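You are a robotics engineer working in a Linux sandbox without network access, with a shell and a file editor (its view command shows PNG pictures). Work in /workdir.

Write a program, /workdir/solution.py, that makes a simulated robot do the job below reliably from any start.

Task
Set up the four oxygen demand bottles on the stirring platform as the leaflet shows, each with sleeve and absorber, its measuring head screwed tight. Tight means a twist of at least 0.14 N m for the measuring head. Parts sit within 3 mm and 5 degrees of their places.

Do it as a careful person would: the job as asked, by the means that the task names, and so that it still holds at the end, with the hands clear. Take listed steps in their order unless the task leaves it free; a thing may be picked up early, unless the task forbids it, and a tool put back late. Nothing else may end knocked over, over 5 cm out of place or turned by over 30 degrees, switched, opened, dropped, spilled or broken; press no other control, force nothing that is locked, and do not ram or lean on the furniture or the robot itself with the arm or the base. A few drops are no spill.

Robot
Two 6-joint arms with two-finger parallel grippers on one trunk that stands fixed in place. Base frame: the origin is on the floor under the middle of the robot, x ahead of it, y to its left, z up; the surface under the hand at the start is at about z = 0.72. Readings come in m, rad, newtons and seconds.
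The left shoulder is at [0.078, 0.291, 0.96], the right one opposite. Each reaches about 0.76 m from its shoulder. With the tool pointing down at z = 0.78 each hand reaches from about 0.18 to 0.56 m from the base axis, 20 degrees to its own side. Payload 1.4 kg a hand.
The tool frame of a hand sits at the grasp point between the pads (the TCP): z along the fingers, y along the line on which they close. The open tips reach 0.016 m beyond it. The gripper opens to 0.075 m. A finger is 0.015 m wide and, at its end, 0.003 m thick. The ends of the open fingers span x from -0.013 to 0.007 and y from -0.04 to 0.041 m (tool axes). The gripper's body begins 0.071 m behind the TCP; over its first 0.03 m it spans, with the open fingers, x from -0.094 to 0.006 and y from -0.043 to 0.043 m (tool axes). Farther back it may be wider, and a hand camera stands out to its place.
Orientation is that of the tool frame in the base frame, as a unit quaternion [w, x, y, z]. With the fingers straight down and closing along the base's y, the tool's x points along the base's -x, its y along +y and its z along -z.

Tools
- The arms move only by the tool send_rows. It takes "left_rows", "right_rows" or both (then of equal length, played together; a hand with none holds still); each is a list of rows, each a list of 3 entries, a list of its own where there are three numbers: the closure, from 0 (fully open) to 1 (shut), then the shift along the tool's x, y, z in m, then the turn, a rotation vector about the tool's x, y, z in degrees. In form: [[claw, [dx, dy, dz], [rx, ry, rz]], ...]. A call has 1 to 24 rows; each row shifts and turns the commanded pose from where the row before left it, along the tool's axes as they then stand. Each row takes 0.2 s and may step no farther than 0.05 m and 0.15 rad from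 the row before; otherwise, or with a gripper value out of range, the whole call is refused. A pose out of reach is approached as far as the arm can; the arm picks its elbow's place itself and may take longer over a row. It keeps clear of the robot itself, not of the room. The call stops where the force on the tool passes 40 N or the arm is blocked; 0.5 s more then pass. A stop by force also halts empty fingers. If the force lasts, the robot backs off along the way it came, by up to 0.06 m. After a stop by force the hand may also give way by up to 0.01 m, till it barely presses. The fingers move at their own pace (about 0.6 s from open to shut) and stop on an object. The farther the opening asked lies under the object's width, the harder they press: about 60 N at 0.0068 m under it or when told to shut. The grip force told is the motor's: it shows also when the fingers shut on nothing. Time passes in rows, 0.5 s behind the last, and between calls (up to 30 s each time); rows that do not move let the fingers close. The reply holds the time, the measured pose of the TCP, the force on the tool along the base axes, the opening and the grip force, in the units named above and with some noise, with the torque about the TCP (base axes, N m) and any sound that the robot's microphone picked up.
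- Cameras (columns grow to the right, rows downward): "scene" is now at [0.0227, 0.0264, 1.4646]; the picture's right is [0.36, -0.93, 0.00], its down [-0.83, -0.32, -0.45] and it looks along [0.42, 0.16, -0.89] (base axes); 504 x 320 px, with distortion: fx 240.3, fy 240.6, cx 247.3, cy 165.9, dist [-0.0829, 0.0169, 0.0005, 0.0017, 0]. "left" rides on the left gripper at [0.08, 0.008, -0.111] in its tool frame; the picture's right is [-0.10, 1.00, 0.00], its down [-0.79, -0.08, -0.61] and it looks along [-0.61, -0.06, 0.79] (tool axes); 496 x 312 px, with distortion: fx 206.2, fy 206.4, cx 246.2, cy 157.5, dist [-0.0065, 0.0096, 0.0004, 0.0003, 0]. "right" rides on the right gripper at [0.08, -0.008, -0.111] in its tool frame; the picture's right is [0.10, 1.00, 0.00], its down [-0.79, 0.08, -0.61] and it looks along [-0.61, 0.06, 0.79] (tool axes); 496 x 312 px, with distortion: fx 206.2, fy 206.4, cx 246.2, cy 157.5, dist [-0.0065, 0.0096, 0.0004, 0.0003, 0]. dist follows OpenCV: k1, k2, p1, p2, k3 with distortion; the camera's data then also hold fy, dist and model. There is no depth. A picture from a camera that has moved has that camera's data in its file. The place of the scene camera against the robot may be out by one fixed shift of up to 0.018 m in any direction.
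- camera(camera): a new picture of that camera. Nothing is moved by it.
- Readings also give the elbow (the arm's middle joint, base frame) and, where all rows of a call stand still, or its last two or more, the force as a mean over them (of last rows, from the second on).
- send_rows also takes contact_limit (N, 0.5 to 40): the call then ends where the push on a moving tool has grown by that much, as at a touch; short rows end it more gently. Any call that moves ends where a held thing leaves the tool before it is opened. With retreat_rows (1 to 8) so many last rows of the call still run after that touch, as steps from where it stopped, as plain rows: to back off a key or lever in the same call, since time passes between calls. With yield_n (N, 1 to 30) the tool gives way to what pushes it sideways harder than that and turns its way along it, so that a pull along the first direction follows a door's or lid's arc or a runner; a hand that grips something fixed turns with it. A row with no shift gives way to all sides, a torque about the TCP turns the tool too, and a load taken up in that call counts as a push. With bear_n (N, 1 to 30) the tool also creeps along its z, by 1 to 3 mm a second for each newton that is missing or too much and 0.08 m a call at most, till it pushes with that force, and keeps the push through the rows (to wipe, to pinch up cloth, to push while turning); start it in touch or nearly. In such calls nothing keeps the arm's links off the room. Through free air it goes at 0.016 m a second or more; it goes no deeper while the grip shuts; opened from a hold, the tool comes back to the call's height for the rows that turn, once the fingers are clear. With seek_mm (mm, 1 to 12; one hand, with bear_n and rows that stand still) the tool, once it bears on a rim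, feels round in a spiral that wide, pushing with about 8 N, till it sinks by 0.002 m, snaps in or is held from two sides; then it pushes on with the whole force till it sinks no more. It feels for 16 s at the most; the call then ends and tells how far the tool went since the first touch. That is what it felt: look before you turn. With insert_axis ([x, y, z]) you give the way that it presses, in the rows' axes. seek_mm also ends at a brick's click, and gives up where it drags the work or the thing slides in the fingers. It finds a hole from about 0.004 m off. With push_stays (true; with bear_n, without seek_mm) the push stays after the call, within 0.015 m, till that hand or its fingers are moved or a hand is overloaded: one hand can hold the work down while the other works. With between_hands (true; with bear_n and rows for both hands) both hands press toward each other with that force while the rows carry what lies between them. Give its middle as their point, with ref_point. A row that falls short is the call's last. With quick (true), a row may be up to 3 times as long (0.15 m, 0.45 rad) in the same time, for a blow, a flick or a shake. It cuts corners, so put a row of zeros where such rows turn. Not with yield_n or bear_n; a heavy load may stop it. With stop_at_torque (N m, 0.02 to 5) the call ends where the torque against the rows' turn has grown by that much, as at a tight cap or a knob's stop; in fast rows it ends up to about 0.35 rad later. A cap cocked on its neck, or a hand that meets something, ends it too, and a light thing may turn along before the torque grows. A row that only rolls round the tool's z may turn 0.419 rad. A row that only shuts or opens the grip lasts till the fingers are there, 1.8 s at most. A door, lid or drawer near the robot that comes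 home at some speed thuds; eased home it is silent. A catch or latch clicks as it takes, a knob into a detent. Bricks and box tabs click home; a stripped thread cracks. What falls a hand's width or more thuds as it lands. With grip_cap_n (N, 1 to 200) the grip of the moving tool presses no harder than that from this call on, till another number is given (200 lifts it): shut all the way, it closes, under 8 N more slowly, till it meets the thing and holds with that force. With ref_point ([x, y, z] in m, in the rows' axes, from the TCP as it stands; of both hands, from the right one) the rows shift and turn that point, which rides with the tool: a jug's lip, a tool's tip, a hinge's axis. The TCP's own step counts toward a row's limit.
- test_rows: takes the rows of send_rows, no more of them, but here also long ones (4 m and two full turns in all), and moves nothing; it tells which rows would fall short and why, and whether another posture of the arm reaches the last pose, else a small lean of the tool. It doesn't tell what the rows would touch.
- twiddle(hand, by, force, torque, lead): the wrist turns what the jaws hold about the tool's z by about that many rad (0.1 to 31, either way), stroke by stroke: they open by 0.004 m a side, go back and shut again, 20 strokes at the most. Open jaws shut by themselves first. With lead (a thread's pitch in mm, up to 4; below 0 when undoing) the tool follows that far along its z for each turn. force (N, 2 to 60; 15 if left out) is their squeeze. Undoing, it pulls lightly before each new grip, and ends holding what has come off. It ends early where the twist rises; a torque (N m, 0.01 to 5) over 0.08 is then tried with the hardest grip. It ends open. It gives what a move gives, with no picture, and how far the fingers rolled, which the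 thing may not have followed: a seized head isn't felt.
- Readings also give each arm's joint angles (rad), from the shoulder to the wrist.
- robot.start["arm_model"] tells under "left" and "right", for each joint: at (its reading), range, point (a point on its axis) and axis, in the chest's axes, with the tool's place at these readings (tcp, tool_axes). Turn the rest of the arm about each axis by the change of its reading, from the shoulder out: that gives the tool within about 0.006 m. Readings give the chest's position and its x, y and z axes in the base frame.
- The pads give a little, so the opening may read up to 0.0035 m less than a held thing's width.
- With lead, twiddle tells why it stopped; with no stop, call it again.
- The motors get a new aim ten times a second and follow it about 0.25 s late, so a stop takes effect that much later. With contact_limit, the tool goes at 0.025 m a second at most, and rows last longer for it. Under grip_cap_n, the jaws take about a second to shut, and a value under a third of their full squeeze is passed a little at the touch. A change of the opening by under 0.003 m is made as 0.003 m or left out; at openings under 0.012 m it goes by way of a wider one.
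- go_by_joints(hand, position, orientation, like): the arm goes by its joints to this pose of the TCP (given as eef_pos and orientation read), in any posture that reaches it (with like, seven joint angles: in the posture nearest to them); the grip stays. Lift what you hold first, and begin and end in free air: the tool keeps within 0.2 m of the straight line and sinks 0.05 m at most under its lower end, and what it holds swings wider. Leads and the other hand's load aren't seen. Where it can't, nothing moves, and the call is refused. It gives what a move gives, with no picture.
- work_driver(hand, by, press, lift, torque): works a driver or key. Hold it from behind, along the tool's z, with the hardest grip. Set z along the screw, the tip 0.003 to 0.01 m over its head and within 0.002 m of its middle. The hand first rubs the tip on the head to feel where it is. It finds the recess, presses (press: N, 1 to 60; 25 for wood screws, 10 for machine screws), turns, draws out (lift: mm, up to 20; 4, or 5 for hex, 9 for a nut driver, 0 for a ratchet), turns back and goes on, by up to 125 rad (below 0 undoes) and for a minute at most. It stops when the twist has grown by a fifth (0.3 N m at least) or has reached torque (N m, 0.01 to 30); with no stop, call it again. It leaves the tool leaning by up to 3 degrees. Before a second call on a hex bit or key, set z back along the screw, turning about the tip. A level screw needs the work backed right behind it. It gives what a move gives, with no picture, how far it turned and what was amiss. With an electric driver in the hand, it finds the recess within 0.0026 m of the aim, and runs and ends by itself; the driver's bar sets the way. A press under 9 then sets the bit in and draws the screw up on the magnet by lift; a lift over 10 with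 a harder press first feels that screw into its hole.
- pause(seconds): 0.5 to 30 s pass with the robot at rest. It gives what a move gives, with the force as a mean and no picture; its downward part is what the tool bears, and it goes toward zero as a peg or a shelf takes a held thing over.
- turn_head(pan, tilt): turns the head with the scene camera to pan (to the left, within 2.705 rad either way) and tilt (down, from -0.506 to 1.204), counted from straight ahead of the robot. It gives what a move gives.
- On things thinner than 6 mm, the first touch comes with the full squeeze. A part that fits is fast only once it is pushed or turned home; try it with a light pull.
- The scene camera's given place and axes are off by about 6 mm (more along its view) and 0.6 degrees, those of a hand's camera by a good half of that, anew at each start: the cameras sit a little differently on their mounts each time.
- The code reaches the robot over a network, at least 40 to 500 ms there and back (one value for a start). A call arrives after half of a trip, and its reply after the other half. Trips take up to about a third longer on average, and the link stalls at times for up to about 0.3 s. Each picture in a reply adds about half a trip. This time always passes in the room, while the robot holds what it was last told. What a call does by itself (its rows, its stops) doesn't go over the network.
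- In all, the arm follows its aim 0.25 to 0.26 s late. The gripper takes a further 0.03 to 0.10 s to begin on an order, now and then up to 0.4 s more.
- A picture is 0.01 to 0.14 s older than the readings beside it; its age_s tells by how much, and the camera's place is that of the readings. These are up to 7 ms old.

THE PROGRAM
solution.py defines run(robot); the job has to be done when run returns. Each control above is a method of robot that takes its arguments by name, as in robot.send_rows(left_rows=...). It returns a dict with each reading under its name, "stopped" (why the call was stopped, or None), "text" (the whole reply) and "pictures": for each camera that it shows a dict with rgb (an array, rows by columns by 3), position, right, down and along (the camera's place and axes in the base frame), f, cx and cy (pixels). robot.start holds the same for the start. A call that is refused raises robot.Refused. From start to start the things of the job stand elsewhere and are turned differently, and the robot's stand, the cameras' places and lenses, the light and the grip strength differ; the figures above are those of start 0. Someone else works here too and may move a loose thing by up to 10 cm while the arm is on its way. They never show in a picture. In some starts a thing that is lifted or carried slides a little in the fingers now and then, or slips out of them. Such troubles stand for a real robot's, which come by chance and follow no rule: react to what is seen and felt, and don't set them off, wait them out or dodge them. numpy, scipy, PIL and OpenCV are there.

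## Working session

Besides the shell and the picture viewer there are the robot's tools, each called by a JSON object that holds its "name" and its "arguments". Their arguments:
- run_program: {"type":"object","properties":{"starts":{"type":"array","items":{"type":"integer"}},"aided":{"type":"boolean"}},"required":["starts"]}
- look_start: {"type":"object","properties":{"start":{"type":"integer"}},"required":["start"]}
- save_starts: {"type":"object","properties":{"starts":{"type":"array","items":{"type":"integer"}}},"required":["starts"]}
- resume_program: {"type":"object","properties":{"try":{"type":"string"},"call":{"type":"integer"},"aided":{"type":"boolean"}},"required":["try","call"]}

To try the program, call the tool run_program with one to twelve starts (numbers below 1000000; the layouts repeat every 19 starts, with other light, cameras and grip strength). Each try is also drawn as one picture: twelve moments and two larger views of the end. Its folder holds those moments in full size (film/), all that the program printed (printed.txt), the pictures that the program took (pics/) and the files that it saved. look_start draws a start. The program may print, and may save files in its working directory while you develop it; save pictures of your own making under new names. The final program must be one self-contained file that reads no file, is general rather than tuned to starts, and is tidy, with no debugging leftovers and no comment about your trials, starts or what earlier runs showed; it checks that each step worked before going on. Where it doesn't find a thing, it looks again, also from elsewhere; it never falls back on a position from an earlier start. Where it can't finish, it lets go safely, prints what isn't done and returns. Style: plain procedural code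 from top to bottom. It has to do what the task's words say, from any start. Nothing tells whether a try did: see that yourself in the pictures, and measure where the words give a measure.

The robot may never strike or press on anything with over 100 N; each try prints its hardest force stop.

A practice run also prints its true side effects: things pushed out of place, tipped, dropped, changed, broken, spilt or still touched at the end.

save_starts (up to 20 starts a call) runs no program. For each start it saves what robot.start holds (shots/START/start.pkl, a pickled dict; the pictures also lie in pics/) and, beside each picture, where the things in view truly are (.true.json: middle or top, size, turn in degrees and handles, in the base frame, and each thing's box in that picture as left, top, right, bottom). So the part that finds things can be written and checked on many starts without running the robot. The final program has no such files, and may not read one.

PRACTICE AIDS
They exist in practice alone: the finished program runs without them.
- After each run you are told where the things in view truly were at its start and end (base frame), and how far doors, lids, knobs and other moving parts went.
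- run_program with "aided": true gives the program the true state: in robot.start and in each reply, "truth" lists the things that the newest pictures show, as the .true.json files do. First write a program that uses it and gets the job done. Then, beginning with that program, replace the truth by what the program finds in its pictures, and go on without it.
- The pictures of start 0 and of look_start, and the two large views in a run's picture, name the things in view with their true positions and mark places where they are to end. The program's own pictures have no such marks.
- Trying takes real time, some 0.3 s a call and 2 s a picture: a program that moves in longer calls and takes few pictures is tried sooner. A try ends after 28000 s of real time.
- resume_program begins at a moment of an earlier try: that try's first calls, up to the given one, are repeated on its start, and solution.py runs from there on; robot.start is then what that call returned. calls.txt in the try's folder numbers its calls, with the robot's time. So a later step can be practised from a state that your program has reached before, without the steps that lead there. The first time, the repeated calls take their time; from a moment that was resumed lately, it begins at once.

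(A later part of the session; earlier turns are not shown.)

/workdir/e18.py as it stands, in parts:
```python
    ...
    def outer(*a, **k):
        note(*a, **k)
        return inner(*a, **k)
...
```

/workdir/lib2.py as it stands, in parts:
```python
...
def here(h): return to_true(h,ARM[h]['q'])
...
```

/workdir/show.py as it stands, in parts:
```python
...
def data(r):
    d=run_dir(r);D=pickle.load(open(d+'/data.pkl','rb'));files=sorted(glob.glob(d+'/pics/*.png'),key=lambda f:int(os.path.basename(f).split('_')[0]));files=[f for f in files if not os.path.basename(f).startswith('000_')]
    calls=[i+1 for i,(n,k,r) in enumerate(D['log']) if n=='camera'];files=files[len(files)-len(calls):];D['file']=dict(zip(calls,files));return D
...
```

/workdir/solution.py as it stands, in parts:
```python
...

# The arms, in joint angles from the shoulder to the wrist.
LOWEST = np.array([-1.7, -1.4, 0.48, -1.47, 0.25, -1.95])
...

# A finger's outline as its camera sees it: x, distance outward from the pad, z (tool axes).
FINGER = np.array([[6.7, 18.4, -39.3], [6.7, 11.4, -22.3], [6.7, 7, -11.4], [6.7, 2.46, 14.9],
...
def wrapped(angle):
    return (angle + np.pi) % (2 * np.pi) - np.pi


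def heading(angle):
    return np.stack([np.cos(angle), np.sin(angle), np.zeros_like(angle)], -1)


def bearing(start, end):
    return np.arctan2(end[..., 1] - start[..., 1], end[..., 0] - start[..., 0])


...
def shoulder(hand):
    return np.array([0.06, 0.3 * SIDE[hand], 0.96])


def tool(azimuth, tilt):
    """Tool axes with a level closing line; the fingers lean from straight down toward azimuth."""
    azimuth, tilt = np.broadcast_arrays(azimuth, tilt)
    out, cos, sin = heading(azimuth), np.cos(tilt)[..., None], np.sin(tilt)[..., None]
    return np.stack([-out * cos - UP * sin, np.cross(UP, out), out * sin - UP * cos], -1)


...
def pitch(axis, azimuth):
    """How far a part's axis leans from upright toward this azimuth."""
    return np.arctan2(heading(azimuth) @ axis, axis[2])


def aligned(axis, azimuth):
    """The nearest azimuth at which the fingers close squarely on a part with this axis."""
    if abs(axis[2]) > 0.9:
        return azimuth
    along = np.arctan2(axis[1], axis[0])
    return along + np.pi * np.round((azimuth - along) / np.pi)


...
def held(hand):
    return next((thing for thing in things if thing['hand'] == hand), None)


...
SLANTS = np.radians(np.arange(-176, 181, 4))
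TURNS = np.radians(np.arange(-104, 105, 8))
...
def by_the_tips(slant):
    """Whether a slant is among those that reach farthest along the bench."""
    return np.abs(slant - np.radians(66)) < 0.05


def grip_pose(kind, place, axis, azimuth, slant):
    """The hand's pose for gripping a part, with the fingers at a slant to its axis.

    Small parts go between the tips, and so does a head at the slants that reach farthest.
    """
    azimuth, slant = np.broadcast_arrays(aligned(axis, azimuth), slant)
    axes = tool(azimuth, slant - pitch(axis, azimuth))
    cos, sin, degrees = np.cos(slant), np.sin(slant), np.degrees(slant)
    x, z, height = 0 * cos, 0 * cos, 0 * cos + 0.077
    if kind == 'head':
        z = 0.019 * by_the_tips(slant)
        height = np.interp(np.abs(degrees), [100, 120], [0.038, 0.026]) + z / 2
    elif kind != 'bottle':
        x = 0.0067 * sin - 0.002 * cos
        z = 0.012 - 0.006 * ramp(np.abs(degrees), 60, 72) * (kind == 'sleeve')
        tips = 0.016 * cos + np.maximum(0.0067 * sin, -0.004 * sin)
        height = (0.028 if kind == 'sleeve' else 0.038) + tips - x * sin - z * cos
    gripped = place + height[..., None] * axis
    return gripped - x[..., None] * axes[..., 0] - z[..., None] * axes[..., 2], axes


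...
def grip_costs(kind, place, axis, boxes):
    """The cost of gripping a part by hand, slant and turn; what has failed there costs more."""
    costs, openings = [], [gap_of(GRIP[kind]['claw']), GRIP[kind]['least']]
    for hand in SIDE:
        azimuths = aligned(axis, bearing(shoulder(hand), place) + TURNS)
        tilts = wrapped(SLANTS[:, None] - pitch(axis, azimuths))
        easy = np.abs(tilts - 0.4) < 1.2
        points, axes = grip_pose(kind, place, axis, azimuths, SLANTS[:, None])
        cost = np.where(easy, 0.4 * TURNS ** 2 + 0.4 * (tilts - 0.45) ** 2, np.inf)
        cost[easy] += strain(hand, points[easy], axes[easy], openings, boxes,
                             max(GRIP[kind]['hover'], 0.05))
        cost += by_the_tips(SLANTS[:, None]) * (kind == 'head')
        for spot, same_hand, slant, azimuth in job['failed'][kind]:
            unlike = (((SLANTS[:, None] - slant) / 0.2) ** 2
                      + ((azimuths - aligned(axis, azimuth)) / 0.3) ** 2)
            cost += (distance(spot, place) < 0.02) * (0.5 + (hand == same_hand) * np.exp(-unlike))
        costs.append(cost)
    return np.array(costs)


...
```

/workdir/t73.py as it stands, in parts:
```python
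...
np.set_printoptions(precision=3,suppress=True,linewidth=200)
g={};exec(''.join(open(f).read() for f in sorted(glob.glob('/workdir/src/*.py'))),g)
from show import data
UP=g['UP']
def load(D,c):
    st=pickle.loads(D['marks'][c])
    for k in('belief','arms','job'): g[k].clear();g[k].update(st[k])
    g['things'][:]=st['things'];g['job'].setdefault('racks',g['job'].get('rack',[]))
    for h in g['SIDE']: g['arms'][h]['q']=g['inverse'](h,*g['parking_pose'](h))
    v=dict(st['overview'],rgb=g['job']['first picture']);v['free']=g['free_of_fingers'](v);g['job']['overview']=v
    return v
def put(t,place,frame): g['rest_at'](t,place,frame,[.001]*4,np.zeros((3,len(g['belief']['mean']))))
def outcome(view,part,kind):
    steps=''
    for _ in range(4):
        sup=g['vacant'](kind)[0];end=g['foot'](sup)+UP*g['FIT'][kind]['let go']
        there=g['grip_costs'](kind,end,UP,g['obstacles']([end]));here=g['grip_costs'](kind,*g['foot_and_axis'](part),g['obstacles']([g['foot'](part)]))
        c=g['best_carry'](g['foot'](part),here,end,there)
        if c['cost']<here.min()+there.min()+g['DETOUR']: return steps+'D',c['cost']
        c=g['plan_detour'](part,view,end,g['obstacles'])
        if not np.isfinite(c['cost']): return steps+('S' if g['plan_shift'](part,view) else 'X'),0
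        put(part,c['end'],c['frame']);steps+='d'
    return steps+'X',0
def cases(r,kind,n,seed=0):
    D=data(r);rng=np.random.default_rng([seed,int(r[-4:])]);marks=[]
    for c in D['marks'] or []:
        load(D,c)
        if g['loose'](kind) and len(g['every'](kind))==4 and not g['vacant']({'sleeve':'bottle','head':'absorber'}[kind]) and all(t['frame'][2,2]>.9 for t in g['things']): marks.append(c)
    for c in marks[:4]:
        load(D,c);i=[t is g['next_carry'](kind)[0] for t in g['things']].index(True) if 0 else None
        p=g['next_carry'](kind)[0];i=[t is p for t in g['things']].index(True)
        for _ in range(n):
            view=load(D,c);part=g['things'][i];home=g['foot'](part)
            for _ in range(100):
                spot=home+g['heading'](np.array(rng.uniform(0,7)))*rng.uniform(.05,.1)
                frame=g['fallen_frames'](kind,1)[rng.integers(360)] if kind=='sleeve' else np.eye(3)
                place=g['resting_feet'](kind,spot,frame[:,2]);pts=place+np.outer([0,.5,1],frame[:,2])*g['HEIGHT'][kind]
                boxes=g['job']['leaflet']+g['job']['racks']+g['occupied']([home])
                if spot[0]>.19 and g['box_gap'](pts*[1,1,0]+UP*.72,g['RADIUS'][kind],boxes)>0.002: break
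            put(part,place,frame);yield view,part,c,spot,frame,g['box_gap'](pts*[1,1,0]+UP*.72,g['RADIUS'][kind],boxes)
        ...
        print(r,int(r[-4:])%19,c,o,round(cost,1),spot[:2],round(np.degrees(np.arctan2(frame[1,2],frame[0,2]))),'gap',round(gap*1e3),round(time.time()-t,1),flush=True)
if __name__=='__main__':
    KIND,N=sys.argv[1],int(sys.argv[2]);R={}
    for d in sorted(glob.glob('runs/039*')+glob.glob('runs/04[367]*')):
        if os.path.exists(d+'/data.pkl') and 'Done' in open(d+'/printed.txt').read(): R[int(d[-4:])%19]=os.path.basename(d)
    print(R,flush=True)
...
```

{"name": "resume_program", "arguments": {"try": "051_start9500", "call": 208, "aided": true}}

```text
start 9500: the program ran to its end; ended at 333 s after 2 calls; force stops 0; side effects: none; picture: runs/053_start9500/film.png
truly, at the start (base frame, m): stirring platform middle [0.564, 0.13, 0.741], turned -86.0 degrees; oxygen demand bottle middle [0.642, 0.442, 0.782], turned 9.0 degrees; rubber sleeve middle [0.463, 0.381, 0.743], turned -30.0 degrees; absorber capsule middle [0.38, 0.062, 0.752], turned -62.0 degrees; oxygen demand bottle middle [0.633, 0.61, 0.782], turned 112.0 degrees; rubber sleeve middle [0.517, 0.396, 0.743], turned -96.0 degrees; absorber capsule middle [0.399, 0.025, 0.752], turned -62.0 degrees; oxygen demand bottle middle [0.502, 0.515, 0.782], turned -10.0 degrees; rubber sleeve middle [0.608, 0.364, 0.743], turned -72.0 degrees; absorber capsule middle [0.419, -0.012, 0.752], turned -62.0 degrees; oxygen demand bottle middle [0.364, 0.433, 0.782], turned 98.0 degrees; rubber sleeve middle [0.486, -0.123, 0.743], turned 152.0 degrees; absorber capsule middle [0.438, -0.049, 0.752], turned -62.0 degrees; measuring head middle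 [0.31, -0.121, 0.747], turned 170.0 degrees; measuring head middle [0.362, -0.212, 0.747], turned -86.0 degrees; measuring head middle [0.757, -0.218, 0.747], turned 129.0 degrees
truly, at the end (base frame, m): stirring platform middle [0.564, 0.13, 0.741], turned -86.0 degrees; oxygen demand bottle middle [0.574, -0.002, 0.81], turned -38.0 degrees; rubber sleeve middle [0.463, 0.381, 0.743], turned -30.0 degrees; absorber capsule middle [0.38, 0.062, 0.752], turned -62.0 degrees; oxygen demand bottle middle [0.696, 0.693, 0.748], turned 140.0 degrees; rubber sleeve middle [0.517, 0.396, 0.743], turned -96.0 degrees; absorber capsule middle [0.399, 0.025, 0.752], turned -62.0 degrees; oxygen demand bottle middle [0.56, 0.173, 0.81], turned -40.0 degrees; rubber sleeve middle [0.608, 0.364, 0.743], turned -72.0 degrees; absorber capsule middle [0.419, -0.012, 0.752], turned -62.0 degrees; oxygen demand bottle middle [0.567, 0.086, 0.81], turned 19.0 degrees; rubber sleeve middle [0.486, -0.123, 0.743], turned 152.0 degrees; absorber capsule middle [0.438, -0.049, 0.752], turned -62.0 degrees; measuring head middle [0.31, -0.121, 0.747], turned 170.0 degrees; measuring head middle [0.362, -0.212, 0.747], turned -86.0 degrees; measuring head middle [0.757, -0.218, 0.747], turned 129.0 degrees
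time_s: 332.6
left_eef_pos: [0.6416, 0.6156, 0.9333]
left_orientation: [0.438, -0.228, 0.865, 0.092]
left_ft_force: [-3.8, -1.8, -0.8]
left_mean force: [-4.23, -2.61, -0.9]
left_wrist_torque: [0.04, 0.0, -0.02]
left_opening: 0.0
left_grasp_force: 44.2
left_joint angles: [-0.508, 1.012, 0.0, 0.749, 0.452, 1.538, 0.024]
left_elbow: [0.273, 0.4181, 1.0999]
right_eef_pos: [0.1032, -0.5366, 1.0282]
right_orientation: [0.058, 0.643, 0.762, -0.044]
right_ft_force: [-0.2, -0.4, -0.3]
right_mean force: [0.05, -0.23, -0.17]
right_wrist_torque: [0.0, 0.02, -0.03]
right_opening: 0.075
right_grasp_force: 0.1
right_joint angles: [-1.396, -0.068, 0.0, 1.682, 1.381, 1.564, 0.005]
right_elbow: [0.0601, -0.302, 1.2229]
chest position: [-0.0003, 0.0001, 0.9601]
chest axes: [[1.0, 0.0, 0.0], [0.0, 1.0, 0.0], [0.0, 0.0, 1.0]]
head pan, tilt: [0.199, 1.03]
left {'name': 'oxygen demand bottle', 'centre': [0.696, 0.693, 0.748], 'tilt': 90}
scene {'name': 'oxygen demand bottle', 'centre': [0.696, 0.693, 0.748], 'tilt': 90}
```

```bash
cd /workdir; cp solution_051.py solution.py; ls -t runs | head -3
```

```text
053_start9500
052_start9500
051_start9502
```

```bash
cd /workdir; sed -n 1356,1362p solution.py; grep -n "^SLANTS\|^TURNS\|^DETOUR" solution.py; sed -n 1463,1480p solution.py; sed -n 133,175p solution.py; cat > t75.py <<'E'
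"""Planning only: what becomes of a bottle or head that slips and topples."""
from t73 import *
def falls(r,kind,n,seed=0):
    D=data(r);rng=np.random.default_rng([seed,int(r[-4:])]);seen=set()
    for c in D['marks']:
        load(D,c)
        if any(t['hand'] for t in g['things']) or any(len(g['every'](k))<4 for k in g['KINDS']): continue
        now=next((k for k in('bottle','sleeve','absorber','head') if g['loose'](k)),None)
        if now!=kind or len(g['loose'](kind)) in seen or any(t['frame'][2,2]<.9 for t in g['things']): continue
        seen.add(len(g['loose'](kind)))
        p=g['next_carry'](kind)[0];i=[t is p for t in g['things']].index(True)
        for _ in range(n):
            view=load(D,c);part=g['things'][i];home=g['foot'](part)
            for _ in range(100):
                k=rng.integers(360);frame=g['fallen_frames'](kind,1)[k];way=frame[:,2]*[1,1,0]
                spot=home+way*rng.uniform(.07,.11)*(kind=='bottle')+g['heading'](np.array(rng.uniform(0,7)))*rng.uniform(0,.05 if kind=='bottle' else .1)
                place=g['resting_feet'](kind,spot,frame[:,2]);pts=place+np.outer([.15,.5,.85],frame[:,2])*g['HEIGHT'][kind]
                gap=g['box_gap'](pts*[1,1,0]+UP*.72,g['RADIUS'][kind],g['job']['leaflet']+g['job']['racks']+g['occupied']([home]))
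                if spot[0]>.19 and gap>0.001: break
            put(part,place,frame);yield view,part,c,spot,frame,gap
def one(r):
    for view,part,c,spot,frame,gap in falls(r,KIND,N):
        t=time.time();end=g['foot'](g['vacant'](KIND)[0])+UP*g['FIT'][KIND]['let go']
        there=g['grip_costs'](KIND,end,UP,g['obstacles']([end]));here=g['grip_costs'](KIND,*g['foot_and_axis'](part),g['obstacles']([g['foot'](part)]))
        cc=g['best_carry'](g['foot'](part),here,end,there);free=g['grip_costs'](KIND,*g['foot_and_axis'](part),g['BODY']).min()
        o='D' if cc['cost']<here.min()+there.min()+g['DETOUR'] else 'd' if np.isfinite(here.min()) else 'blocked' if np.isfinite(free) else 'far'
        if o in('blocked','far') and os.environ.get('S'): o+='+S' if g['plan_shift'](part,view) else '+X'
        s=min((g['shoulder'](h) for h in g['SIDE']),key=lambda s:g['distance'](s,spot))
        print(r,int(r[-4:])%19,c,o,spot[:2],'reach',round(g['distance'](s,spot),3),'askew',round(np.degrees(g['wrapped'](np.arctan2(frame[1,2],frame[0,2])-g['bearing'](s,spot)))),'gap',round(gap*1e3),round(time.time()-t,1),flush=True)
def runs():
    R={}
    for d in sorted(glob.glob('runs/039*')+glob.glob('runs/04[367]*')):
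        if os.path.exists(d+'/data.pkl') and 'Done' in open(d+'/printed.txt').read(): R[int(d[-4:])%19]=os.path.basename(d)
    return list(R.values())
if __name__=='__main__':
    KIND,N=sys.argv[1],int(sys.argv[2])
    from multiprocessing import Pool
    Pool(2).map(one,runs(),1)
E
time python3 t75.py bottle 4 > t75_b.txt; awk '{c[$4]++} END{for(k in c)print k,c[k]}' t75_b.txt; grep -E "far|blocked" t75_b.txt | cut -d' ' -f2- | sort -k3,3 | head -80
```

```text
def by_the_tips(slant):
    """Whether a slant is among those that reach farthest along the bench."""
    return np.abs(slant - np.radians(66)) < 0.05


1350:SLANTS = np.radians(np.arange(-176, 181, 4))
1351:TURNS = np.radians(np.arange(-104, 105, 8))
1352:DETOUR = 4.0
def bare_spots(view, part, axis):
    """Spots among the parts' first places that are seen to have room for a part with this axis."""
    x, y = np.meshgrid(np.arange(0.22, 0.75, 0.035), np.arange(-0.3, 0.6, 0.035))
    spots = np.stack([x.ravel(), y.ravel(), np.full(x.size, TABLE)], 1)
    bench = cv2.convexHull(np.float32(job['homes'][:, :2]))
    spots = spots[[cv2.pointPolygonTest(bench, tuple(spot[:2]), True) > -0.03 for spot in spots]]
    along = np.outer([-1, 1], axis * [1, 1, 0]) * max(HEIGHT[part['kind']] / 2 - 0.025, 0)
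    spots = spots[box_gap(spots[:, None] + along, 0.05, obstacles([foot(part)])) > 0]
    patch = np.vstack([end + heading(np.arange(16) * np.pi / 8) * radius
                       for end in along for radius in (0.01, 0.02, 0.03, 0.04)])
    light = np.log(cv2.GaussianBlur(view['rgb'].mean(2), (0, 0), 1) + 4)
    rough = np.abs(light - cv2.GaussianBlur(light, (0, 0), 2.5))
    rough *= cv2.erode(unexplained(view, [part]), np.ones((11, 11)))
    roughness = sample(rough, pixels(view, spots[:, None] + patch)).max(1)
    plain = roughness < max(np.percentile(roughness, 25) * 1.5, 0.02)
    return spots[plain & ~hidden_by_robot(view, spots[:, None] + patch).any(1)]



def tool(azimuth, tilt):
    """Tool axes with a level closing line; the fingers lean from straight down toward azimuth."""
    azimuth, tilt = np.broadcast_arrays(azimuth, tilt)
    out, cos, sin = heading(azimuth), np.cos(tilt)[..., None], np.sin(tilt)[..., None]
    return np.stack([-out * cos - UP * sin, np.cross(UP, out), out * sin - UP * cos], -1)


def azimuth_and_tilt(axes):
    azimuth = np.arctan2(-axes[0, 1], axes[1, 1])
    return azimuth, np.arctan2(axes[:, 2] @ heading(azimuth), -axes[2, 2])


def upright(axis):
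    return axis[2] > 0.9


def pitch(axis, azimuth):
    """How far a part's axis leans from upright toward this azimuth."""
    return np.arctan2(heading(azimuth) @ axis, axis[2])


def aligned(axis, azimuth):
    """The nearest azimuth at which the fingers close squarely on a part with this axis."""
    if abs(axis[2]) > 0.9:
        return azimuth
    along = np.arctan2(axis[1], axis[0])
    return along + np.pi * np.round((azimuth - along) / np.pi)


def fallen_frames(kind, step):
    """The axes that a fallen part may have, at headings this many degrees apart."""
    return [tool(np.radians(angle), np.radians(180 - lean))
            for lean in FALLEN[kind] for angle in range(0, 360, step if lean < 180 else 360)]


def resting_feet(kind, spots, axis):
    """Where the foot of a part is if it rests on the bench with its middle over each spot."""
    depth = (PROFILE[kind] @ [np.hypot(*axis[:2]), -axis[2]]).max()
    level = LEVEL[kind] if upright(axis) else TABLE + depth
    return (spots - axis * HEIGHT[kind] / 2) * [1, 1, 0] + UP * level


D 96
far 64
d 116
blocked 28
1 142 blocked [0.503  0.5508] reach 0.509 askew -55 gap 2 0.1
10 143 blocked [0.7038 0.3171] reach 0.644 askew -37 gap 10 0.1
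10 143 blocked [0.7221 0.3131] reach 0.662 askew 7 gap 23 0.2
10 67 blocked [0.4856 0.5336] reach 0.486 askew -38 gap 20 0.2
11 26 blocked [0.5636 0.121 ] reach 0.534 askew -100 gap 2 0.2
11 90 blocked [0.2775 0.3611] reach 0.226 askew 152 gap 6 0.2
11 90 blocked [0.3074 0.3847] reach 0.262 askew 130 gap 5 0.2
11 90 blocked [0.3246 0.3629] reach 0.272 askew 141 gap 14 0.2
12 27 blocked [0.4948 0.5947] reach 0.525 askew 26 gap 34 0.2
12 67 blocked [0.6231 0.3798] reach 0.569 askew -136 gap 16 0.2
12 67 blocked [0.6432 0.4384] reach 0.599 askew -129 gap 30 0.1
13 26 blocked [0.3914 0.5454] reach 0.412 askew 74 gap 3 0.3
13 26 blocked [0.4825 0.3731] reach 0.429 askew -64 gap 5 0.3
15 107 blocked [0.4966 0.4009] reach 0.448 askew -98 gap 1 0.2
16 64 blocked [0.3672 0.3132] reach 0.307 askew 142 gap 11 0.2
17 137 blocked [0.5844 0.4397] reach 0.543 askew 11 gap 6 0.2
17 26 blocked [0.2024 0.4433] reach 0.202 askew 146 gap 77 0.2
18 128 blocked [0.2355 0.4064] reach 0.205 askew 180 gap 11 0.2
18 128 blocked [0.3672 0.4506] reach 0.342 askew 10 gap 18 0.2
18 38 blocked [0.2116 0.5827] reach 0.321 askew -29 gap 10 0.1
5 69 blocked [0.561 0.538] reach 0.555 askew 19 gap 26 0.2
5 69 blocked [0.5634 0.5479] reach 0.561 askew 17 gap 21 0.2
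6 26 blocked [0.6237 0.4566] reach 0.585 askew 42 gap 7 0.1
7 26 blocked [0.6177 0.5431] reach 0.608 askew -12 gap 28 0.1
8 149 blocked [0.6069 0.4307] reach 0.562 askew -104 gap 75 0.1
8 26 blocked [0.2487 0.4006] reach 0.214 askew 148 gap 10 0.2
8 26 blocked [0.4384 0.4002] reach 0.391 askew -17 gap 19 0.2
9 227 blocked [0.3539 0.3867] reach 0.306 askew -146 gap 4 0.2
0 179 far [0.6201 0.7455] reach 0.716 askew 58 gap 274 0.1
0 179 far [0.6704 0.5061] reach 0.644 askew -91 gap 76 0.1
0 179 far [0.7419 0.6463] reach 0.765 askew -5 gap 229 0.1
0 26 far [0.5904 0.5628] reach 0.592 askew 99 gap 23 0.1
0 26 far [0.6919 0.5292] reach 0.672 askew 41 gap 40 0.1
0 26 far [0.7211 0.4898] reach 0.688 askew -23 gap 80 0.1
0 26 far [0.7284 0.4727] reach 0.69 askew -2 gap 69 0.1
1 104 far [0.57   0.6158] reach 0.6 askew -90 gap 79 0.1
1 104 far [0.6114 0.7273] reach 0.698 askew 3 gap 131 0.1
1 65 far [0.6081 0.4635] reach 0.572 askew -84 gap 5 0.1
1 65 far [0.615 0.64 ] reach 0.651 askew 47 gap 62 0.2
12 112 far [0.4893 0.7314] reach 0.609 askew -70 gap 73 0.1
12 67 far [0.6424 0.6107] reach 0.66 askew 80 gap 77 0.1
12 67 far [0.7805 0.4845] reach 0.744 askew -24 gap 83 0.1
13 66 far [0.5904 0.5849] reach 0.602 askew 93 gap 64 0.1
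13 66 far [0.6946 0.5401] reach 0.679 askew 36 gap 31 0.2
13 66 far [0.6966 0.6176] reach 0.711 askew 54 gap 102 0.1
13 66 far [0.7022 0.5796] reach 0.7 askew 23 gap 76 0.2
15 26 far [0.6968 0.3934] reach 0.644 askew -125 gap 57 0.1
15 26 far [0.7143 0.5194] reach 0.69 askew 99 gap 168 0.1
17 26 far [0.1953 0.3661] reach 0.151 askew -136 gap 112 0.2
18 38 far [0.043  0.4797] reach 0.18 askew 109 gap 72 0.1
2 113 far [0.825  0.4641] reach 0.782 askew 26 gap 9 0.1
2 113 far [0.8439 0.3583] reach 0.786 askew -53 gap 20 0.1
2 159 far [0.7505 0.4182] reach 0.701 askew -124 gap 26 0.0
2 159 far [0.7579 0.4526] reach 0.714 askew -137 gap 62 0.0
2 159 far [0.8182 0.5306] reach 0.793 askew -19 gap 184 0.0
2 159 far [0.8516 0.5181] reach 0.821 askew -5 gap 179 0.0
3 26 far [0.6309 0.1817] reach 0.583 askew 104 gap 22 0.1
3 26 far [0.6518 0.194 ] reach 0.601 askew 111 gap 34 0.1
3 26 far [0.6546 0.1916] reach 0.604 askew 99 gap 37 0.1
3 26 far [0.6641 0.2495] reach 0.606 askew 88 gap 28 0.1
3 62 far [0.6431 0.2848] reach 0.583 askew -99 gap 30 0.1
3 62 far [0.7628 0.3785] reach 0.707 askew -11 gap 64 0.1
3 62 far [0.7662 0.3757] reach 0.71 askew -8 gap 63 0.1
4 113 far [0.5741 0.5391] reach 0.567 askew 77 gap 178 0.1
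4 113 far [0.5938 0.3833] reach 0.54 askew -93 gap 44 0.1
4 113 far [0.5994 0.3554] reach 0.542 askew -94 gap 30 0.1
4 145 far [0.2103 0.4095] reach 0.186 askew 104 gap 52 0.2
4 145 far [0.2168 0.3076] reach 0.157 askew -131 gap 32 0.2
5 161 far [0.7016 0.6516] reach 0.732 askew 53 gap 103 0.1
5 161 far [0.7131 0.558 ] reach 0.702 askew 21 gap 22 0.1
5 161 far [0.753  0.4688] reach 0.713 askew -51 gap 24 0.1
5 161 far [0.7991 0.552 ] reach 0.781 askew -16 gap 85 0.1
6 146 far [0.6664 0.4154] reach 0.617 askew 109 gap 70 0.1
6 146 far [0.7164 0.4626] reach 0.676 askew 93 gap 110 0.1
6 146 far [0.7501 0.4421] reach 0.705 askew 71 gap 87 0.1
6 146 far [0.8044 0.4237] reach 0.755 askew 47 gap 73 0.1
6 26 far [0.599  0.4897] reach 0.571 askew 86 gap 38 0.1
6 99 far [0.6965 0.5514] reach 0.684 askew 101 gap 96 0.1
6 99 far [0.7729 0.4731] reach 0.734 askew 17 gap 31 0.1
6 99 far [0.7766 0.4714] reach 0.737 askew -30 gap 59 0.1
real	1m0.473s
user	1m37.376s
sys	0m16.192s
```

```bash
cd /workdir; sed -n 1234,1347p solution.py; sed -n 1879,1925p solution.py; cat > t76.py <<'E'
"""How far a lying bottle can be reached, by its heading and the family of grips."""
from t73 import *
from scipy.spatial.transform import Rotation as Rot
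D=data('043_start5707');load(D,list(D['marks'])[0]);s=g['shoulder']('left')
def far(askew,low,lean,neck=False):
    for r in np.arange(.85,.4,-.01):
        spot=s+g['heading'](np.array(.3))*r;frame=g['tool'](.3+np.radians(askew),np.pi/2);ax=frame[:,2];place=g['resting_feet']('bottle',spot,ax)
        az,t,l=np.meshgrid(.3+np.radians(askew)+np.array([0,np.pi]),np.radians(np.arange(-40,90,4)),np.radians(np.arange(-lean,lean+1,5)))
        az,t,l=az.ravel(),t.ravel(),l.ravel();A=Rot.from_rotvec(l[:,None]*ax).as_matrix()@g['tool'](az,t)
        sl=np.degrees(np.abs(g['wrapped'](t+g['pitch'](ax,az))));h=np.interp(sl,[100,135],[.077,low])
        P=place+h[:,None]*ax-A[...,2]*0.008*(l!=0)[:,None]
        if np.isfinite(g['strain']('left',P,A,[.075,.04],g['BODY'],.08).min()): return round(r,2)
for name,low,lean in (('now',.077,0),('foot',.015,0),('foot5',.005,0),('foot+lean',.015,35)):
    print(f'{name:10}',*[f'{a}:{far(a,low,lean)}' for a in range(0,181,15)])
E
python3 t76.py
```

```text
def cargo_balls(hand):
    """Balls that cover what the hand holds, in the tool frame."""
    thing = held(hand)
    if not thing:
        return np.zeros((0, 3)), np.zeros(0)
    (point, axes, _), (place, frame, _) = hand_frame(hand), thing_frame(thing)
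    radius, height = RADIUS[thing['kind']], HEIGHT[thing['kind']]
    centres = place + np.outer(np.linspace(0.5 * radius, height - 0.5 * radius, 5), frame[:, 2])
    return (centres - point) @ axes, np.full(5, 1.12 * radius)


def swept_balls(hand, points, axes):
    centres, radii = arm_balls(hand, points, axes, arms[hand]['opening'])
    cargo, sizes = cargo_balls(hand)
    cargo = points[..., None, :] + cargo @ np.swapaxes(axes, -1, -2)
    return np.concatenate([centres, cargo], -2), np.r_[radii, sizes]


def balls_now(hand):
    return swept_balls(hand, *hand_frame(hand)[:2])


def to_polar(hand, point, axes):
    """Reach, swing and height about the shoulder, the tool's turn from the swing, and its tilt."""
    azimuth, tilt = azimuth_and_tilt(axes)
    swing = bearing(shoulder(hand), point)
    reach = distance(shoulder(hand), point)
    return np.array([reach, swing, point[2], wrapped(azimuth - swing), tilt])


def from_polar(hand, polar):
    reach, swing, height, turn, tilt = np.moveaxis(np.asarray(polar, float), -1, 0)
    points = shoulder(hand) * [1, 1, 0] + heading(swing) * reach[..., None] + UP * height[..., None]
    return points, tool(swing + turn, tilt)


def route(hand, corners):
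    """Joint angles along these polar corners, and by how much they miss the clearance wanted."""
    path = [corners[0]]
    for corner in corners[1:]:
        count = np.abs((corner - path[-1]) / [0.03, 0.075, 0.025, 0.1, 0.07]).max()
        path += list(np.linspace(path[-1], corner, int(np.ceil(count)) + 1)[1:])
    joints = np.clip(joints_for(hand, *from_polar(hand, path + path[-1:])), LOWEST, HIGHEST)
    poses = [true_pose(hand, q)[:2] for q in joints]
    centres, radii = swept_balls(hand, *[np.array(part) for part in zip(*poses)])
    clutter = TABLE + (0.115 if len(loose('bottle')) else 0.05)
    gaps = np.stack([box_gap(centres, radii, obstacles()),
                     ball_gap(centres, radii, *balls_now(OTHER[hand])) - 0.015,
                     (centres[..., 2] - radii).min(-1) - clutter], 1)
    wanted = 0.025
    for end in (0, -1):
        away = np.maximum(distance(centres[:, 0], centres[end, 0])[:, None] - 0.01, 0)
        wanted = np.minimum(wanted, gaps[end] - 0.002 + away * [0.3, 0.3, 1.5])
    return joints[1:], np.maximum(wanted - gaps, 0).max(0) @ [1, 1, 0.2]


def lowest_route(hand, point, axes):
    """Joint angles that rise, cross over and come down to a pose, by the lowest clear way."""
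    start, end = to_polar(hand, *hand_frame(hand)[:2]), to_polar(hand, point, axes)
    lowest, best = min(start[2], end[2]), (None, np.inf)
    for extra, inner in itertools.product(np.arange(0, 1.12 - lowest, 0.025), (1.0, 0.3)):
        up, down = start.copy(), end.copy()
        up[2], down[2] = max(start[2], lowest + extra), max(end[2], lowest + extra)
        drawn_in = [np.r_[min(inner, up[0], down[0]), corner[1], max(up[2], down[2]), corner[3:]]
                    for corner in (up, down) if inner < 1]
        joints, lack = route(hand, [start, up, *drawn_in, down, end])
        if lack < best[1] - 0.001:
            best = joints, lack
        if best[1] <= 0.001:
            break
    return best[0]


def travel(hand, point, axes):
    """Go to a pose through free air, where a long lead can only mean that the aim is misjudged."""
    arm = arms[hand]
    for _ in range(3):
        arm['bias'] = arm['bias'] * 0.5
        through = follow(hand, lowest_route(hand, point, axes))
        if np.abs(spare_lead(hand)).max() < 0.06:
            break
        arm['aim'] = arm['aim'] - spare_lead(hand)
    return through and np.linalg.norm(hand_frame(hand)[0] - point) < 0.03


def parking_pose(hand):
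    return from_polar(hand, [0.24, 1.4 * SIDE[hand], 1.03, 0, 0.15])


def go_home(hand):
    """Go to the parking pose by the joints, which also sets right what is known of the aim."""
    robot, (point, axes) = job['robot'], parking_pose(hand)
    aim = inverse(hand, point, axes)
    try:
        take_readings(robot.go_by_joints(
            hand=hand, position=point.tolist(), like=np.insert(aim, 2, 0).tolist(),
            orientation=np.roll(Rotation.from_matrix(axes).as_quat(), 1).tolist()))
    except robot.Refused:
        return
    arms[hand].update(aim=aim, bias=np.zeros(6), parked=True)


def park(*hands):
    """Bring hands beside the robot, out of each other's way and out of the scene picture."""
    for hand, _ in itertools.product(hands, range(3)):
        if not arms[hand]['parked']:
            travel(hand, *parking_pose(hand))
            if np.linalg.norm(hand_frame(hand)[0] - parking_pose(hand)[0]) < 0.1:
                go_home(hand)


# ---------------------------------------------------------------- planning

def held_at(hand, place, azimuth, axis=UP):
    """The hand's pose that gives the held part this place and axis, and the lever to its foot."""
    (point, axes, _), (spot, own_axis) = hand_frame(hand), foot_and_axis(held(hand))
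    lever, own_axis, azimuth = (spot - point) @ axes, own_axis @ axes, aligned(axis, azimuth)
    axes = tool(azimuth, np.arctan2(-own_axis[0], -own_axis[2]) - pitch(axis, azimuth))
    return place - axes @ lever, axes, lever


def watch(hand, spot):
    """Bring the other hand's camera to see a spot from the side; return the cameras that see it."""
    other = OTHER[hand]
    pose = viewpoint(other, spot, camera_frame({'camera': hand})[0])
    if pose:
        set_claw(other, 0.0)
        if travel(other, *pose):
            return [hand, other]
    park(other)
    return [hand, 'scene']


def line_up(hand, place, way, cameras, support, aside):
    """Trim till the cameras show the held part at its place; False if they don't show the two."""
    part = held(hand)
    if np.linalg.norm(place() - foot(part)) > 0.015:
        line(hand, *held_at(hand, place(), *way)[:2], 0.006)
    for _ in range(5):
        settle(hand, *held_at(hand, place(), *way), aside=0.7 * aside, above=0.0015)
        unsettle(part, 0.15)
        views = [look(camera) for camera in cameras]
        if not all(any(shows(view, thing) for view in views) for thing in (part, support) if thing):
            return False
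        error = place() - foot(part)
        if np.hypot(*error[:2]) < aside and abs(error[2]) < 0.0025:
            break
    return np.hypot(*error[:2]) < 2.5 * aside and abs(error[2]) < 0.004


def lower(hand, place, way, slack):
    """Lower the held part's foot to a place; False if it is held up by more than the slack."""
    part = held(hand)
    line(hand, *held_at(hand, place, *way)[:2], 0.004)
    for _ in range(2):
        if foot(part)[2] - place[2] > slack:
            work_down(hand, 0.006)
    return foot(part)[2] - place[2] < slack

now        0:0.68 15:0.68 30:0.66 45:0.64 60:0.6 75:0.55 90:0.52 105:0.55 120:0.61 135:0.66 150:0.69 165:0.71 180:0.71
foot       0:0.75 15:0.74 30:0.71 45:0.67 60:0.61 75:0.54 90:0.52 105:0.55 120:0.61 135:0.66 150:0.69 165:0.71 180:0.71
foot5      0:0.76 15:0.75 30:0.72 45:0.67 60:0.61 75:0.54 90:0.52 105:0.55 120:0.61 135:0.66 150:0.69 165:0.71 180:0.71
foot+lean  0:0.75 15:0.77 30:0.76 45:0.74 60:0.71 75:0.66 90:0.64 105:0.67 120:0.7 135:0.73 150:0.74 165:0.73 180:0.72
```

```bash
cd /workdir; grep -n "azimuth_and_tilt\|to_polar\|from_polar\|aligned(" solution.py | cut -c1-150; grep -ln "bottle" e[0-9]*.py | tr '\n' ' '; cat > t77.py <<'E'
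"""Planning only: how near the chosen azimuth of a fallen sleeve is to flipping."""
from t75 import *
def one(r):
    out=[]
    for view,part,c,spot,frame,gap in cases(r,'sleeve',2):
        end=g['foot'](g['vacant']('sleeve')[0])+UP*g['FIT']['sleeve']['let go'];p,ax=g['foot_and_axis'](part)
        there=g['grip_costs']('sleeve',end,UP,g['obstacles']([end]));here=g['grip_costs']('sleeve',p,ax,g['obstacles']([p]))
        cc=g['best_carry'](p,here,end,there)
        if cc['cost']<here.min()+there.min()+g['DETOUR']: out.append(90-abs(np.degrees(cc['take']-g['aligned'](ax,cc['take']))))
    return out
if __name__=='__main__':
    from multiprocessing import Pool
    m=np.sort(np.concatenate(Pool(2).map(one,runs(),1)));print(len(m),m.round())
E
time python3 t77.py
```

```text
141:def azimuth_and_tilt(axes):
155:def aligned(axis, azimuth):
1258:def to_polar(hand, point, axes):
1260:    azimuth, tilt = azimuth_and_tilt(axes)
1266:def from_polar(hand, polar):
1278:    joints = np.clip(joints_for(hand, *from_polar(hand, path + path[-1:])), LOWEST, HIGHEST)
1294:    start, end = to_polar(hand, *hand_frame(hand)[:2]), to_polar(hand, point, axes)
1322:    return from_polar(hand, [0.24, 1.4 * SIDE[hand], 1.03, 0, 0.15])
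1368:    azimuth, slant = np.broadcast_arrays(aligned(axis, azimuth), slant)
1402:        azimuths = aligned(axis, bearing(shoulder(hand), place) + TURNS)
1412:                      + ((azimuths - aligned(axis, azimuth)) / 0.3) ** 2)
1560:    polar[:, 3] = wrapped(bearing(from_polar(hand, polar)[0], spot) - polar[:, 1])
1561:    points, axes = from_polar(hand, polar)
1709:        travel(hand, *from_polar(hand, np.multiply(pose, [1, SIDE[hand], 1, SIDE[hand], 1])))
1883:    lever, own_axis, azimuth = (spot - point) @ axes, own_axis @ axes, aligned(axis, azimuth)
e22.py e7.py 79 [ 1.  1.  1.  2.  2.  2.  3.  3.  4.  4.  4.  4.  4.  4.  5.  5.  6.  6.  6.  7.  7.  7.  7.  7.  8.  8. 12. 15. 16. 16. 17. 19. 19. 21. 22. 24. 24. 25. 25. 27. 29. 29. 31. 34. 36. 39. 39. 42. 43.
 44. 48. 49. 50. 52. 54. 56. 60. 60. 60. 63. 63. 63. 68. 68. 69. 70. 73. 73. 75. 76. 78. 78. 79. 81. 84. 85. 85. 86. 89.]
real	0m43.465s
user	1m11.336s
sys	0m13.527s
```

```bash
cd /workdir; cp -r src src_051; cat > sub.py <<'E'
import glob
def sub(old,new):
    hits=[f for f in glob.glob('/workdir/src/*.py') if old in open(f).read()]
    assert len(hits)==1 and open(hits[0]).read().count(old)==1,(old,hits)
    s=open(hits[0]).read();open(hits[0],'w').write(s.replace(old,new))
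E
python3 - <<'E'
from sub import sub
sub('''def tool(azimuth, tilt):
    """Tool axes with a level closing line; the fingers lean from straight down toward azimuth."""
    azimuth, tilt = np.broadcast_arrays(azimuth, tilt)
    out, cos, sin = heading(azimuth), np.cos(tilt)[..., None], np.sin(tilt)[..., None]
    return np.stack([-out * cos - UP * sin, np.cross(UP, out), out * sin - UP * cos], -1)


def azimuth_and_tilt(axes):
    azimuth = np.arctan2(-axes[0, 1], axes[1, 1])
    return azimuth, np.arctan2(axes[:, 2] @ heading(azimuth), -axes[2, 2])
''','''def tool(azimuth, tilt, lean=0.0):
    """Tool axes: the fingers tilt from straight down toward an azimuth, and lean to its left."""
    azimuth, tilt, lean = np.broadcast_arrays(azimuth, tilt, lean)
    out, cos, sin = heading(azimuth), np.cos(tilt)[..., None], np.sin(tilt)[..., None]
    up = UP * np.cos(lean)[..., None] - np.cross(UP, out) * np.sin(lean)[..., None]
    return np.stack([-out * cos - up * sin, np.cross(up, out), out * sin - up * cos], -1)


def tool_angles(axes):
    azimuth = np.arctan2(-axes[0, 1], axes[1, 1])
    x, _, z = heading(azimuth) @ axes
    return azimuth, np.arctan2(z, -x), np.arcsin(axes[2, 1])
''')
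sub('''    """Reach, swing and height about the shoulder, the tool's turn from the swing, and its tilt."""
    azimuth, tilt = azimuth_and_tilt(axes)
''','''    """Reach, swing and height about the shoulder, and the tool's angles counted from the swing."""
    azimuth, tilt, lean = tool_angles(axes)
''')
sub('wrapped(azimuth - swing), tilt])','wrapped(azimuth - swing), tilt, lean])')
sub('reach, swing, height, turn, tilt = np.moveaxis','reach, swing, height, turn, *slopes = np.moveaxis')
sub('return points, tool(swing + turn, tilt)','return points, tool(swing + turn, *slopes)')
sub('[0.03, 0.075, 0.025, 0.1, 0.07]','[0.03, 0.075, 0.025, 0.1, 0.07, 0.07]')
sub('''def grip_pose(kind, place, axis, azimuth, slant):
    """The hand's pose for gripping a part, with the fingers at a slant to its axis.

    Small parts go between the tips, and so does a head at the slants that reach farthest.
    """
    azimuth, slant = np.broadcast_arrays(aligned(axis, azimuth), slant)
    axes = tool(azimuth, slant - pitch(axis, azimuth))
    cos, sin, degrees = np.cos(slant), np.sin(slant), np.degrees(slant)
    x, z, height = 0 * cos, 0 * cos, 0 * cos + 0.077
    if kind == 'head':
        z = 0.019 * by_the_tips(slant)
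        height = np.interp(np.abs(degrees), [100, 120], [0.038, 0.026]) + z / 2
    elif kind != 'bottle':
''','''def lean_for(kind, axis, azimuth):
    """On a fallen bottle the fingers close squarely, but lean toward the azimuth that is wanted."""
    return 0.38 * (azimuth - aligned(axis, azimuth)) * (kind == 'bottle')


def grip_axes(kind, axis, azimuth, slant):
    square = aligned(axis, azimuth)
    return tool(square, slant - pitch(axis, square), lean_for(kind, axis, azimuth))


def grip_pose(kind, place, axis, azimuth, slant):
    """The hand's pose for gripping a part, with the fingers at a slant to its axis.

    Small parts go between the tips, and so does a head at the slants that reach farthest.
    A fallen bottle or head that is approached from its foot is gripped nearer to that.
    """
    azimuth, slant = np.broadcast_arrays(azimuth, slant)
    axes = grip_axes(kind, axis, azimuth, slant)
    cos, sin, degrees, x = np.cos(slant), np.sin(slant), np.degrees(slant), np.zeros(slant.shape)
    if kind == 'bottle':
        z = 0.018 * np.abs(lean_for(kind, axis, azimuth))
        height = np.interp(np.abs(degrees), [100, 135], [0.077, 0.018])
    elif kind == 'head':
        z = 0.019 * by_the_tips(slant)
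        height = np.interp(np.abs(degrees), [100, 120], [0.038, 0.026]) + z / 2
    else:
''')
sub('''    """The cost of gripping a part by hand, slant and turn; what has failed there costs more."""
''','''    """The cost of gripping a part by hand, slant and turn; what has failed there costs more.

    A turn that points across a fallen part is left out, since it could mean either of its ends.
    """
''')
sub('''        azimuths = aligned(axis, bearing(shoulder(hand), place) + TURNS)
        tilts = wrapped(SLANTS[:, None] - pitch(axis, azimuths))
        easy = np.abs(tilts - 0.4) < 1.2
        points, axes = grip_pose(kind, place, axis, azimuths, SLANTS[:, None])
        cost = np.where(easy, 0.4 * TURNS ** 2 + 0.4 * (tilts - 0.45) ** 2, np.inf)
''','''        wanted = bearing(shoulder(hand), place) + TURNS
        azimuths = aligned(axis, wanted)
        tilts = wrapped(SLANTS[:, None] - pitch(axis, azimuths))
        easy = (np.abs(tilts - 0.4) < 1.2) & (np.abs(wanted - azimuths) < 1.25)
        points, axes = grip_pose(kind, place, axis, wanted, SLANTS[:, None])
        cost = np.where(easy, 0.4 * TURNS ** 2 + 0.4 * (tilts - 0.45) ** 2, np.inf)
        cost += 10 * lean_for(kind, axis, wanted) ** 2
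''')
sub('''    lever, own_axis, azimuth = (spot - point) @ axes, own_axis @ axes, aligned(axis, azimuth)
    axes = tool(azimuth, np.arctan2(-own_axis[0], -own_axis[2]) - pitch(axis, azimuth))
''','''    lever, own_axis = (spot - point) @ axes, own_axis @ axes
    axes = grip_axes(held(hand)['kind'], axis, azimuth, np.arctan2(-own_axis[0], -own_axis[2]))
''')
E
cat src/*.py | awk 'length>100'; grep -n "azimuth_and_tilt" *.py | grep -v "^solution" | head -5; sed -n 1554,1580p solution.py; cat e22.py
python3 - <<'E'
from t73 import *
rng=np.random.default_rng(0)
for _ in range(5):
    a=rng.uniform(-1,1,3)*[3,1.5,.5];A=g['tool'](*a);print(np.abs(np.array(g['tool_angles'](A))-a).max()<1e-9,np.abs(A.T@A-np.eye(3)).max()<1e-9,np.linalg.det(A).round(6))
E
python3 t77.py; python3 t75.py bottle 4 > t75_b2.txt; awk '{c[$4]++} END{for(k in c)print k,c[k]}' t75_b2.txt; grep -E "far|blocked" t75_b2.txt | cut -d' ' -f2- | sort -k3,3
```

```text
clean.py:141:def azimuth_and_tilt(axes):
clean.py:1260:    azimuth, tilt = azimuth_and_tilt(axes)
e18.py:57:spy('turn', lambda r, hand, head, grip, start, end, *a: end < start and say('turn', hand[0], round(np.degrees(end)), round(np.degrees(azimuth_and_tilt(hand_frame(hand)[1])[0]), 1), 'T', arms[hand]['twist'], arms[OTHER[hand]]['twist'], 'Fz', DEV['log'][-1][2][hand + '_ft_force'][2]))
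e18.py:77:spy('plan_shift', lambda r, part, view: say('SHIFT', tag(part), r and (r[:2], np.degrees(r[2:4]).round(), r[4][0], np.degrees(azimuth_and_tilt(r[4][1])).round())))

def viewpoint(hand, spot, beside=None, steepness=0.15):
    """A free pose from which the hand's camera sees a spot, well aside of another eye if given."""
    grid = np.meshgrid(np.arange(0.2, 0.62, 0.04), bearing(shoulder(hand), spot) + TURNS * 0.7,
                       np.arange(0.88, 1.05, 0.04), 0, np.arange(0.0, 1.1, 0.2))
    polar = np.stack([values.ravel() for values in grid], 1)
    polar[:, 3] = wrapped(bearing(from_polar(hand, polar)[0], spot) - polar[:, 1])
    points, axes = from_polar(hand, polar)
    place, turn = arms[hand]['mount']
    rays = points + axes @ place - spot
    right, down, along = -np.einsum('ni,nij->jn', rays, axes @ turn)
    merit = 1 / (np.linalg.norm(rays, axis=1) + 0.1) * (1 - 0.1 * polar[:, 3] ** 2)
    if beside is not None:
        merit *= np.linalg.norm(np.cross(unit(rays), unit(beside - spot)), axis=1) ** 2
    merit *= ((np.abs(right) < 0.2 * along) & (np.abs(down) < 0.45 * along) & (along > 0.19)
              & (unit(rays)[:, 2] > steepness) & (joint_margin(hand, points, axes) > 0.05))
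    best = np.argsort(-merit)[:min(np.count_nonzero(merit), 600)]
    centres, radii = arm_balls(hand, points[best], axes[best], FULL_OPENING)
    other = arm_balls(OTHER[hand], *hand_frame(OTHER[hand])[:2], arms[OTHER[hand]]['opening'])
    free = ((box_gap(centres, radii, obstacles()) > 0.035)
            & (ball_gap(centres, radii, *other) > 0.05)
            & ((centres[..., 2] - radii).min(-1) > TABLE + 0.13))
    sight = spot + unit(rays[best])[:, None] * np.arange(0.035, 0.3, 0.015)[:, None]
    width = np.zeros(sight.shape[1])
    room = np.minimum(box_gap(sight, width, obstacles([spot])), ball_gap(sight, width, *other))
    merit = merit[best] * free * (0.1 + ramp(room, -0.005, 0.015))
    return (points[best[merit.argmax()]], axes[best[merit.argmax()]]) if merit.any() else None


def topple(part, lean, angle, rise=0.0):
    kind = part['kind']; start, axis = foot_and_axis(part)
    frame = tool(np.radians(angle), np.radians(180 - lean))
    here = grip_costs(kind, start, axis, obstacles([start]))
    spots = bare_spots(overview(), part, frame[:, 2])
    spots = spots[np.argsort(distance(spots, start))[:60]]
    best = min((dict(best_carry(start, here, stop, grip_costs(kind, stop, frame[:, 2], obstacles([start]))), frame=frame) for stop in resting_feet(kind, spots, frame[:, 2]) + UP * rise), key=lambda c: c['cost'], default={'cost': np.inf})
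    ok = np.isfinite(best['cost']) and carry_out(part, None, best)
    say('TOPPLED', ok, kind, lean, angle, best['cost'])
    return ok


def nearest(kind):
    return min([t for t in loose(kind) if upright(t['frame'][:, 2])], key=lambda t: np.hypot(*(foot(t)[:2] - [0.35, 0.0])))


def dev_main(robot):
    wake_up(robot)
    survey()
    rng = np.random.default_rng(int(abs(robot.start['left_eef_pos'][0]) * 1e4))
    DEV['most'] = 9
    for kind, lean, rise in (('head', 90, 0), ('head', 90, 0), ('sleeve', 80.5, 0.004), ('bottle', 90, 0), ('absorber', 90, 0.012)):
        part = nearest(kind)
        for _ in range(6):
            if topple(part, lean, rng.uniform(0, 360), rise) or not any(t is part for t in things) or not upright(part['frame'][:, 2]):
                break
    lying = [t for t in loose('head') if not upright(t['frame'][:, 2])]
    if lying:
        topple(lying[0], 180, 0)
    for t in [t for t in things if not upright(t['frame'][:, 2])]:
        forget(t)
    mark()
    print('marked', len(DEV['log']), end='; ')
    review()
    mark()
    print('found', len(DEV['log']), missing(), end='; ')
True True 1.0
True True 1.0
True True 1.0
True True 1.0
True True 1.0
79 [19. 19. 19. 19. 20. 20. 20. 20. 20. 20. 20. 21. 21. 21. 22. 22. 22. 22. 23. 23. 23. 23. 23. 23. 24. 24. 24. 24. 24. 24. 25. 25. 25. 25. 25. 25. 26. 26. 26. 27. 29. 29. 31. 34. 36. 39. 39. 42. 43.
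 44. 48. 49. 50. 52. 54. 56. 60. 60. 60. 63. 63. 63. 68. 68. 69. 70. 73. 73. 75. 76. 78. 78. 79. 81. 84. 85. 85. 86. 89.]
D 126
far 17
d 149
blocked 12
11 90 blocked [0.2775 0.3611] reach 0.226 askew 152 gap 6 0.2
11 90 blocked [0.3074 0.3847] reach 0.262 askew 130 gap 5 0.2
12 112 blocked [0.455  0.8199] reach 0.653 askew 34 gap 99 0.1
12 67 blocked [0.6231 0.3798] reach 0.569 askew -136 gap 16 0.1
13 66 blocked [0.6946 0.5401] reach 0.679 askew 36 gap 31 0.2
13 66 blocked [0.6966 0.6176] reach 0.711 askew 54 gap 102 0.1
15 107 blocked [0.4966 0.4009] reach 0.448 askew -98 gap 1 0.2
18 38 blocked [0.043  0.4797] reach 0.18 askew 109 gap 72 0.1
3 26 blocked [0.6309 0.1817] reach 0.583 askew 104 gap 22 0.1
5 161 blocked [0.753  0.4688] reach 0.713 askew -51 gap 24 0.1
8 26 blocked [0.2487 0.4006] reach 0.214 askew 148 gap 10 0.2
9 27 blocked [0.6656 0.5485] reach 0.655 askew 125 gap 9 0.1
0 179 far [0.6704 0.5061] reach 0.644 askew -91 gap 76 0.1
12 67 far [0.6424 0.6107] reach 0.66 askew 80 gap 77 0.1
15 26 far [0.7143 0.5194] reach 0.69 askew 99 gap 168 0.1
17 26 far [0.1953 0.3661] reach 0.151 askew -136 gap 112 0.2
2 113 far [0.825  0.4641] reach 0.782 askew 26 gap 9 0.1
2 113 far [0.8439 0.3583] reach 0.786 askew -53 gap 20 0.0
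2 159 far [0.8182 0.5306] reach 0.793 askew -19 gap 184 0.0
2 159 far [0.8516 0.5181] reach 0.821 askew -5 gap 179 0.0
5 161 far [0.7016 0.6516] reach 0.732 askew 53 gap 103 0.1
5 161 far [0.7991 0.552 ] reach 0.781 askew -16 gap 85 0.1
6 146 far [0.7164 0.4626] reach 0.676 askew 93 gap 110 0.1
6 146 far [0.7501 0.4421] reach 0.705 askew 71 gap 87 0.1
6 146 far [0.8044 0.4237] reach 0.755 askew 47 gap 73 0.1
6 99 far [0.6965 0.5514] reach 0.684 askew 101 gap 96 0.1
9 27 far [0.7111 0.5688] reach 0.704 askew 95 gap 59 0.0
9 27 far [0.7135 0.6045] reach 0.721 askew 75 gap 65 0.0
9 27 far [0.7866 0.579 ] reach 0.778 askew 44 gap 105 0.0
```

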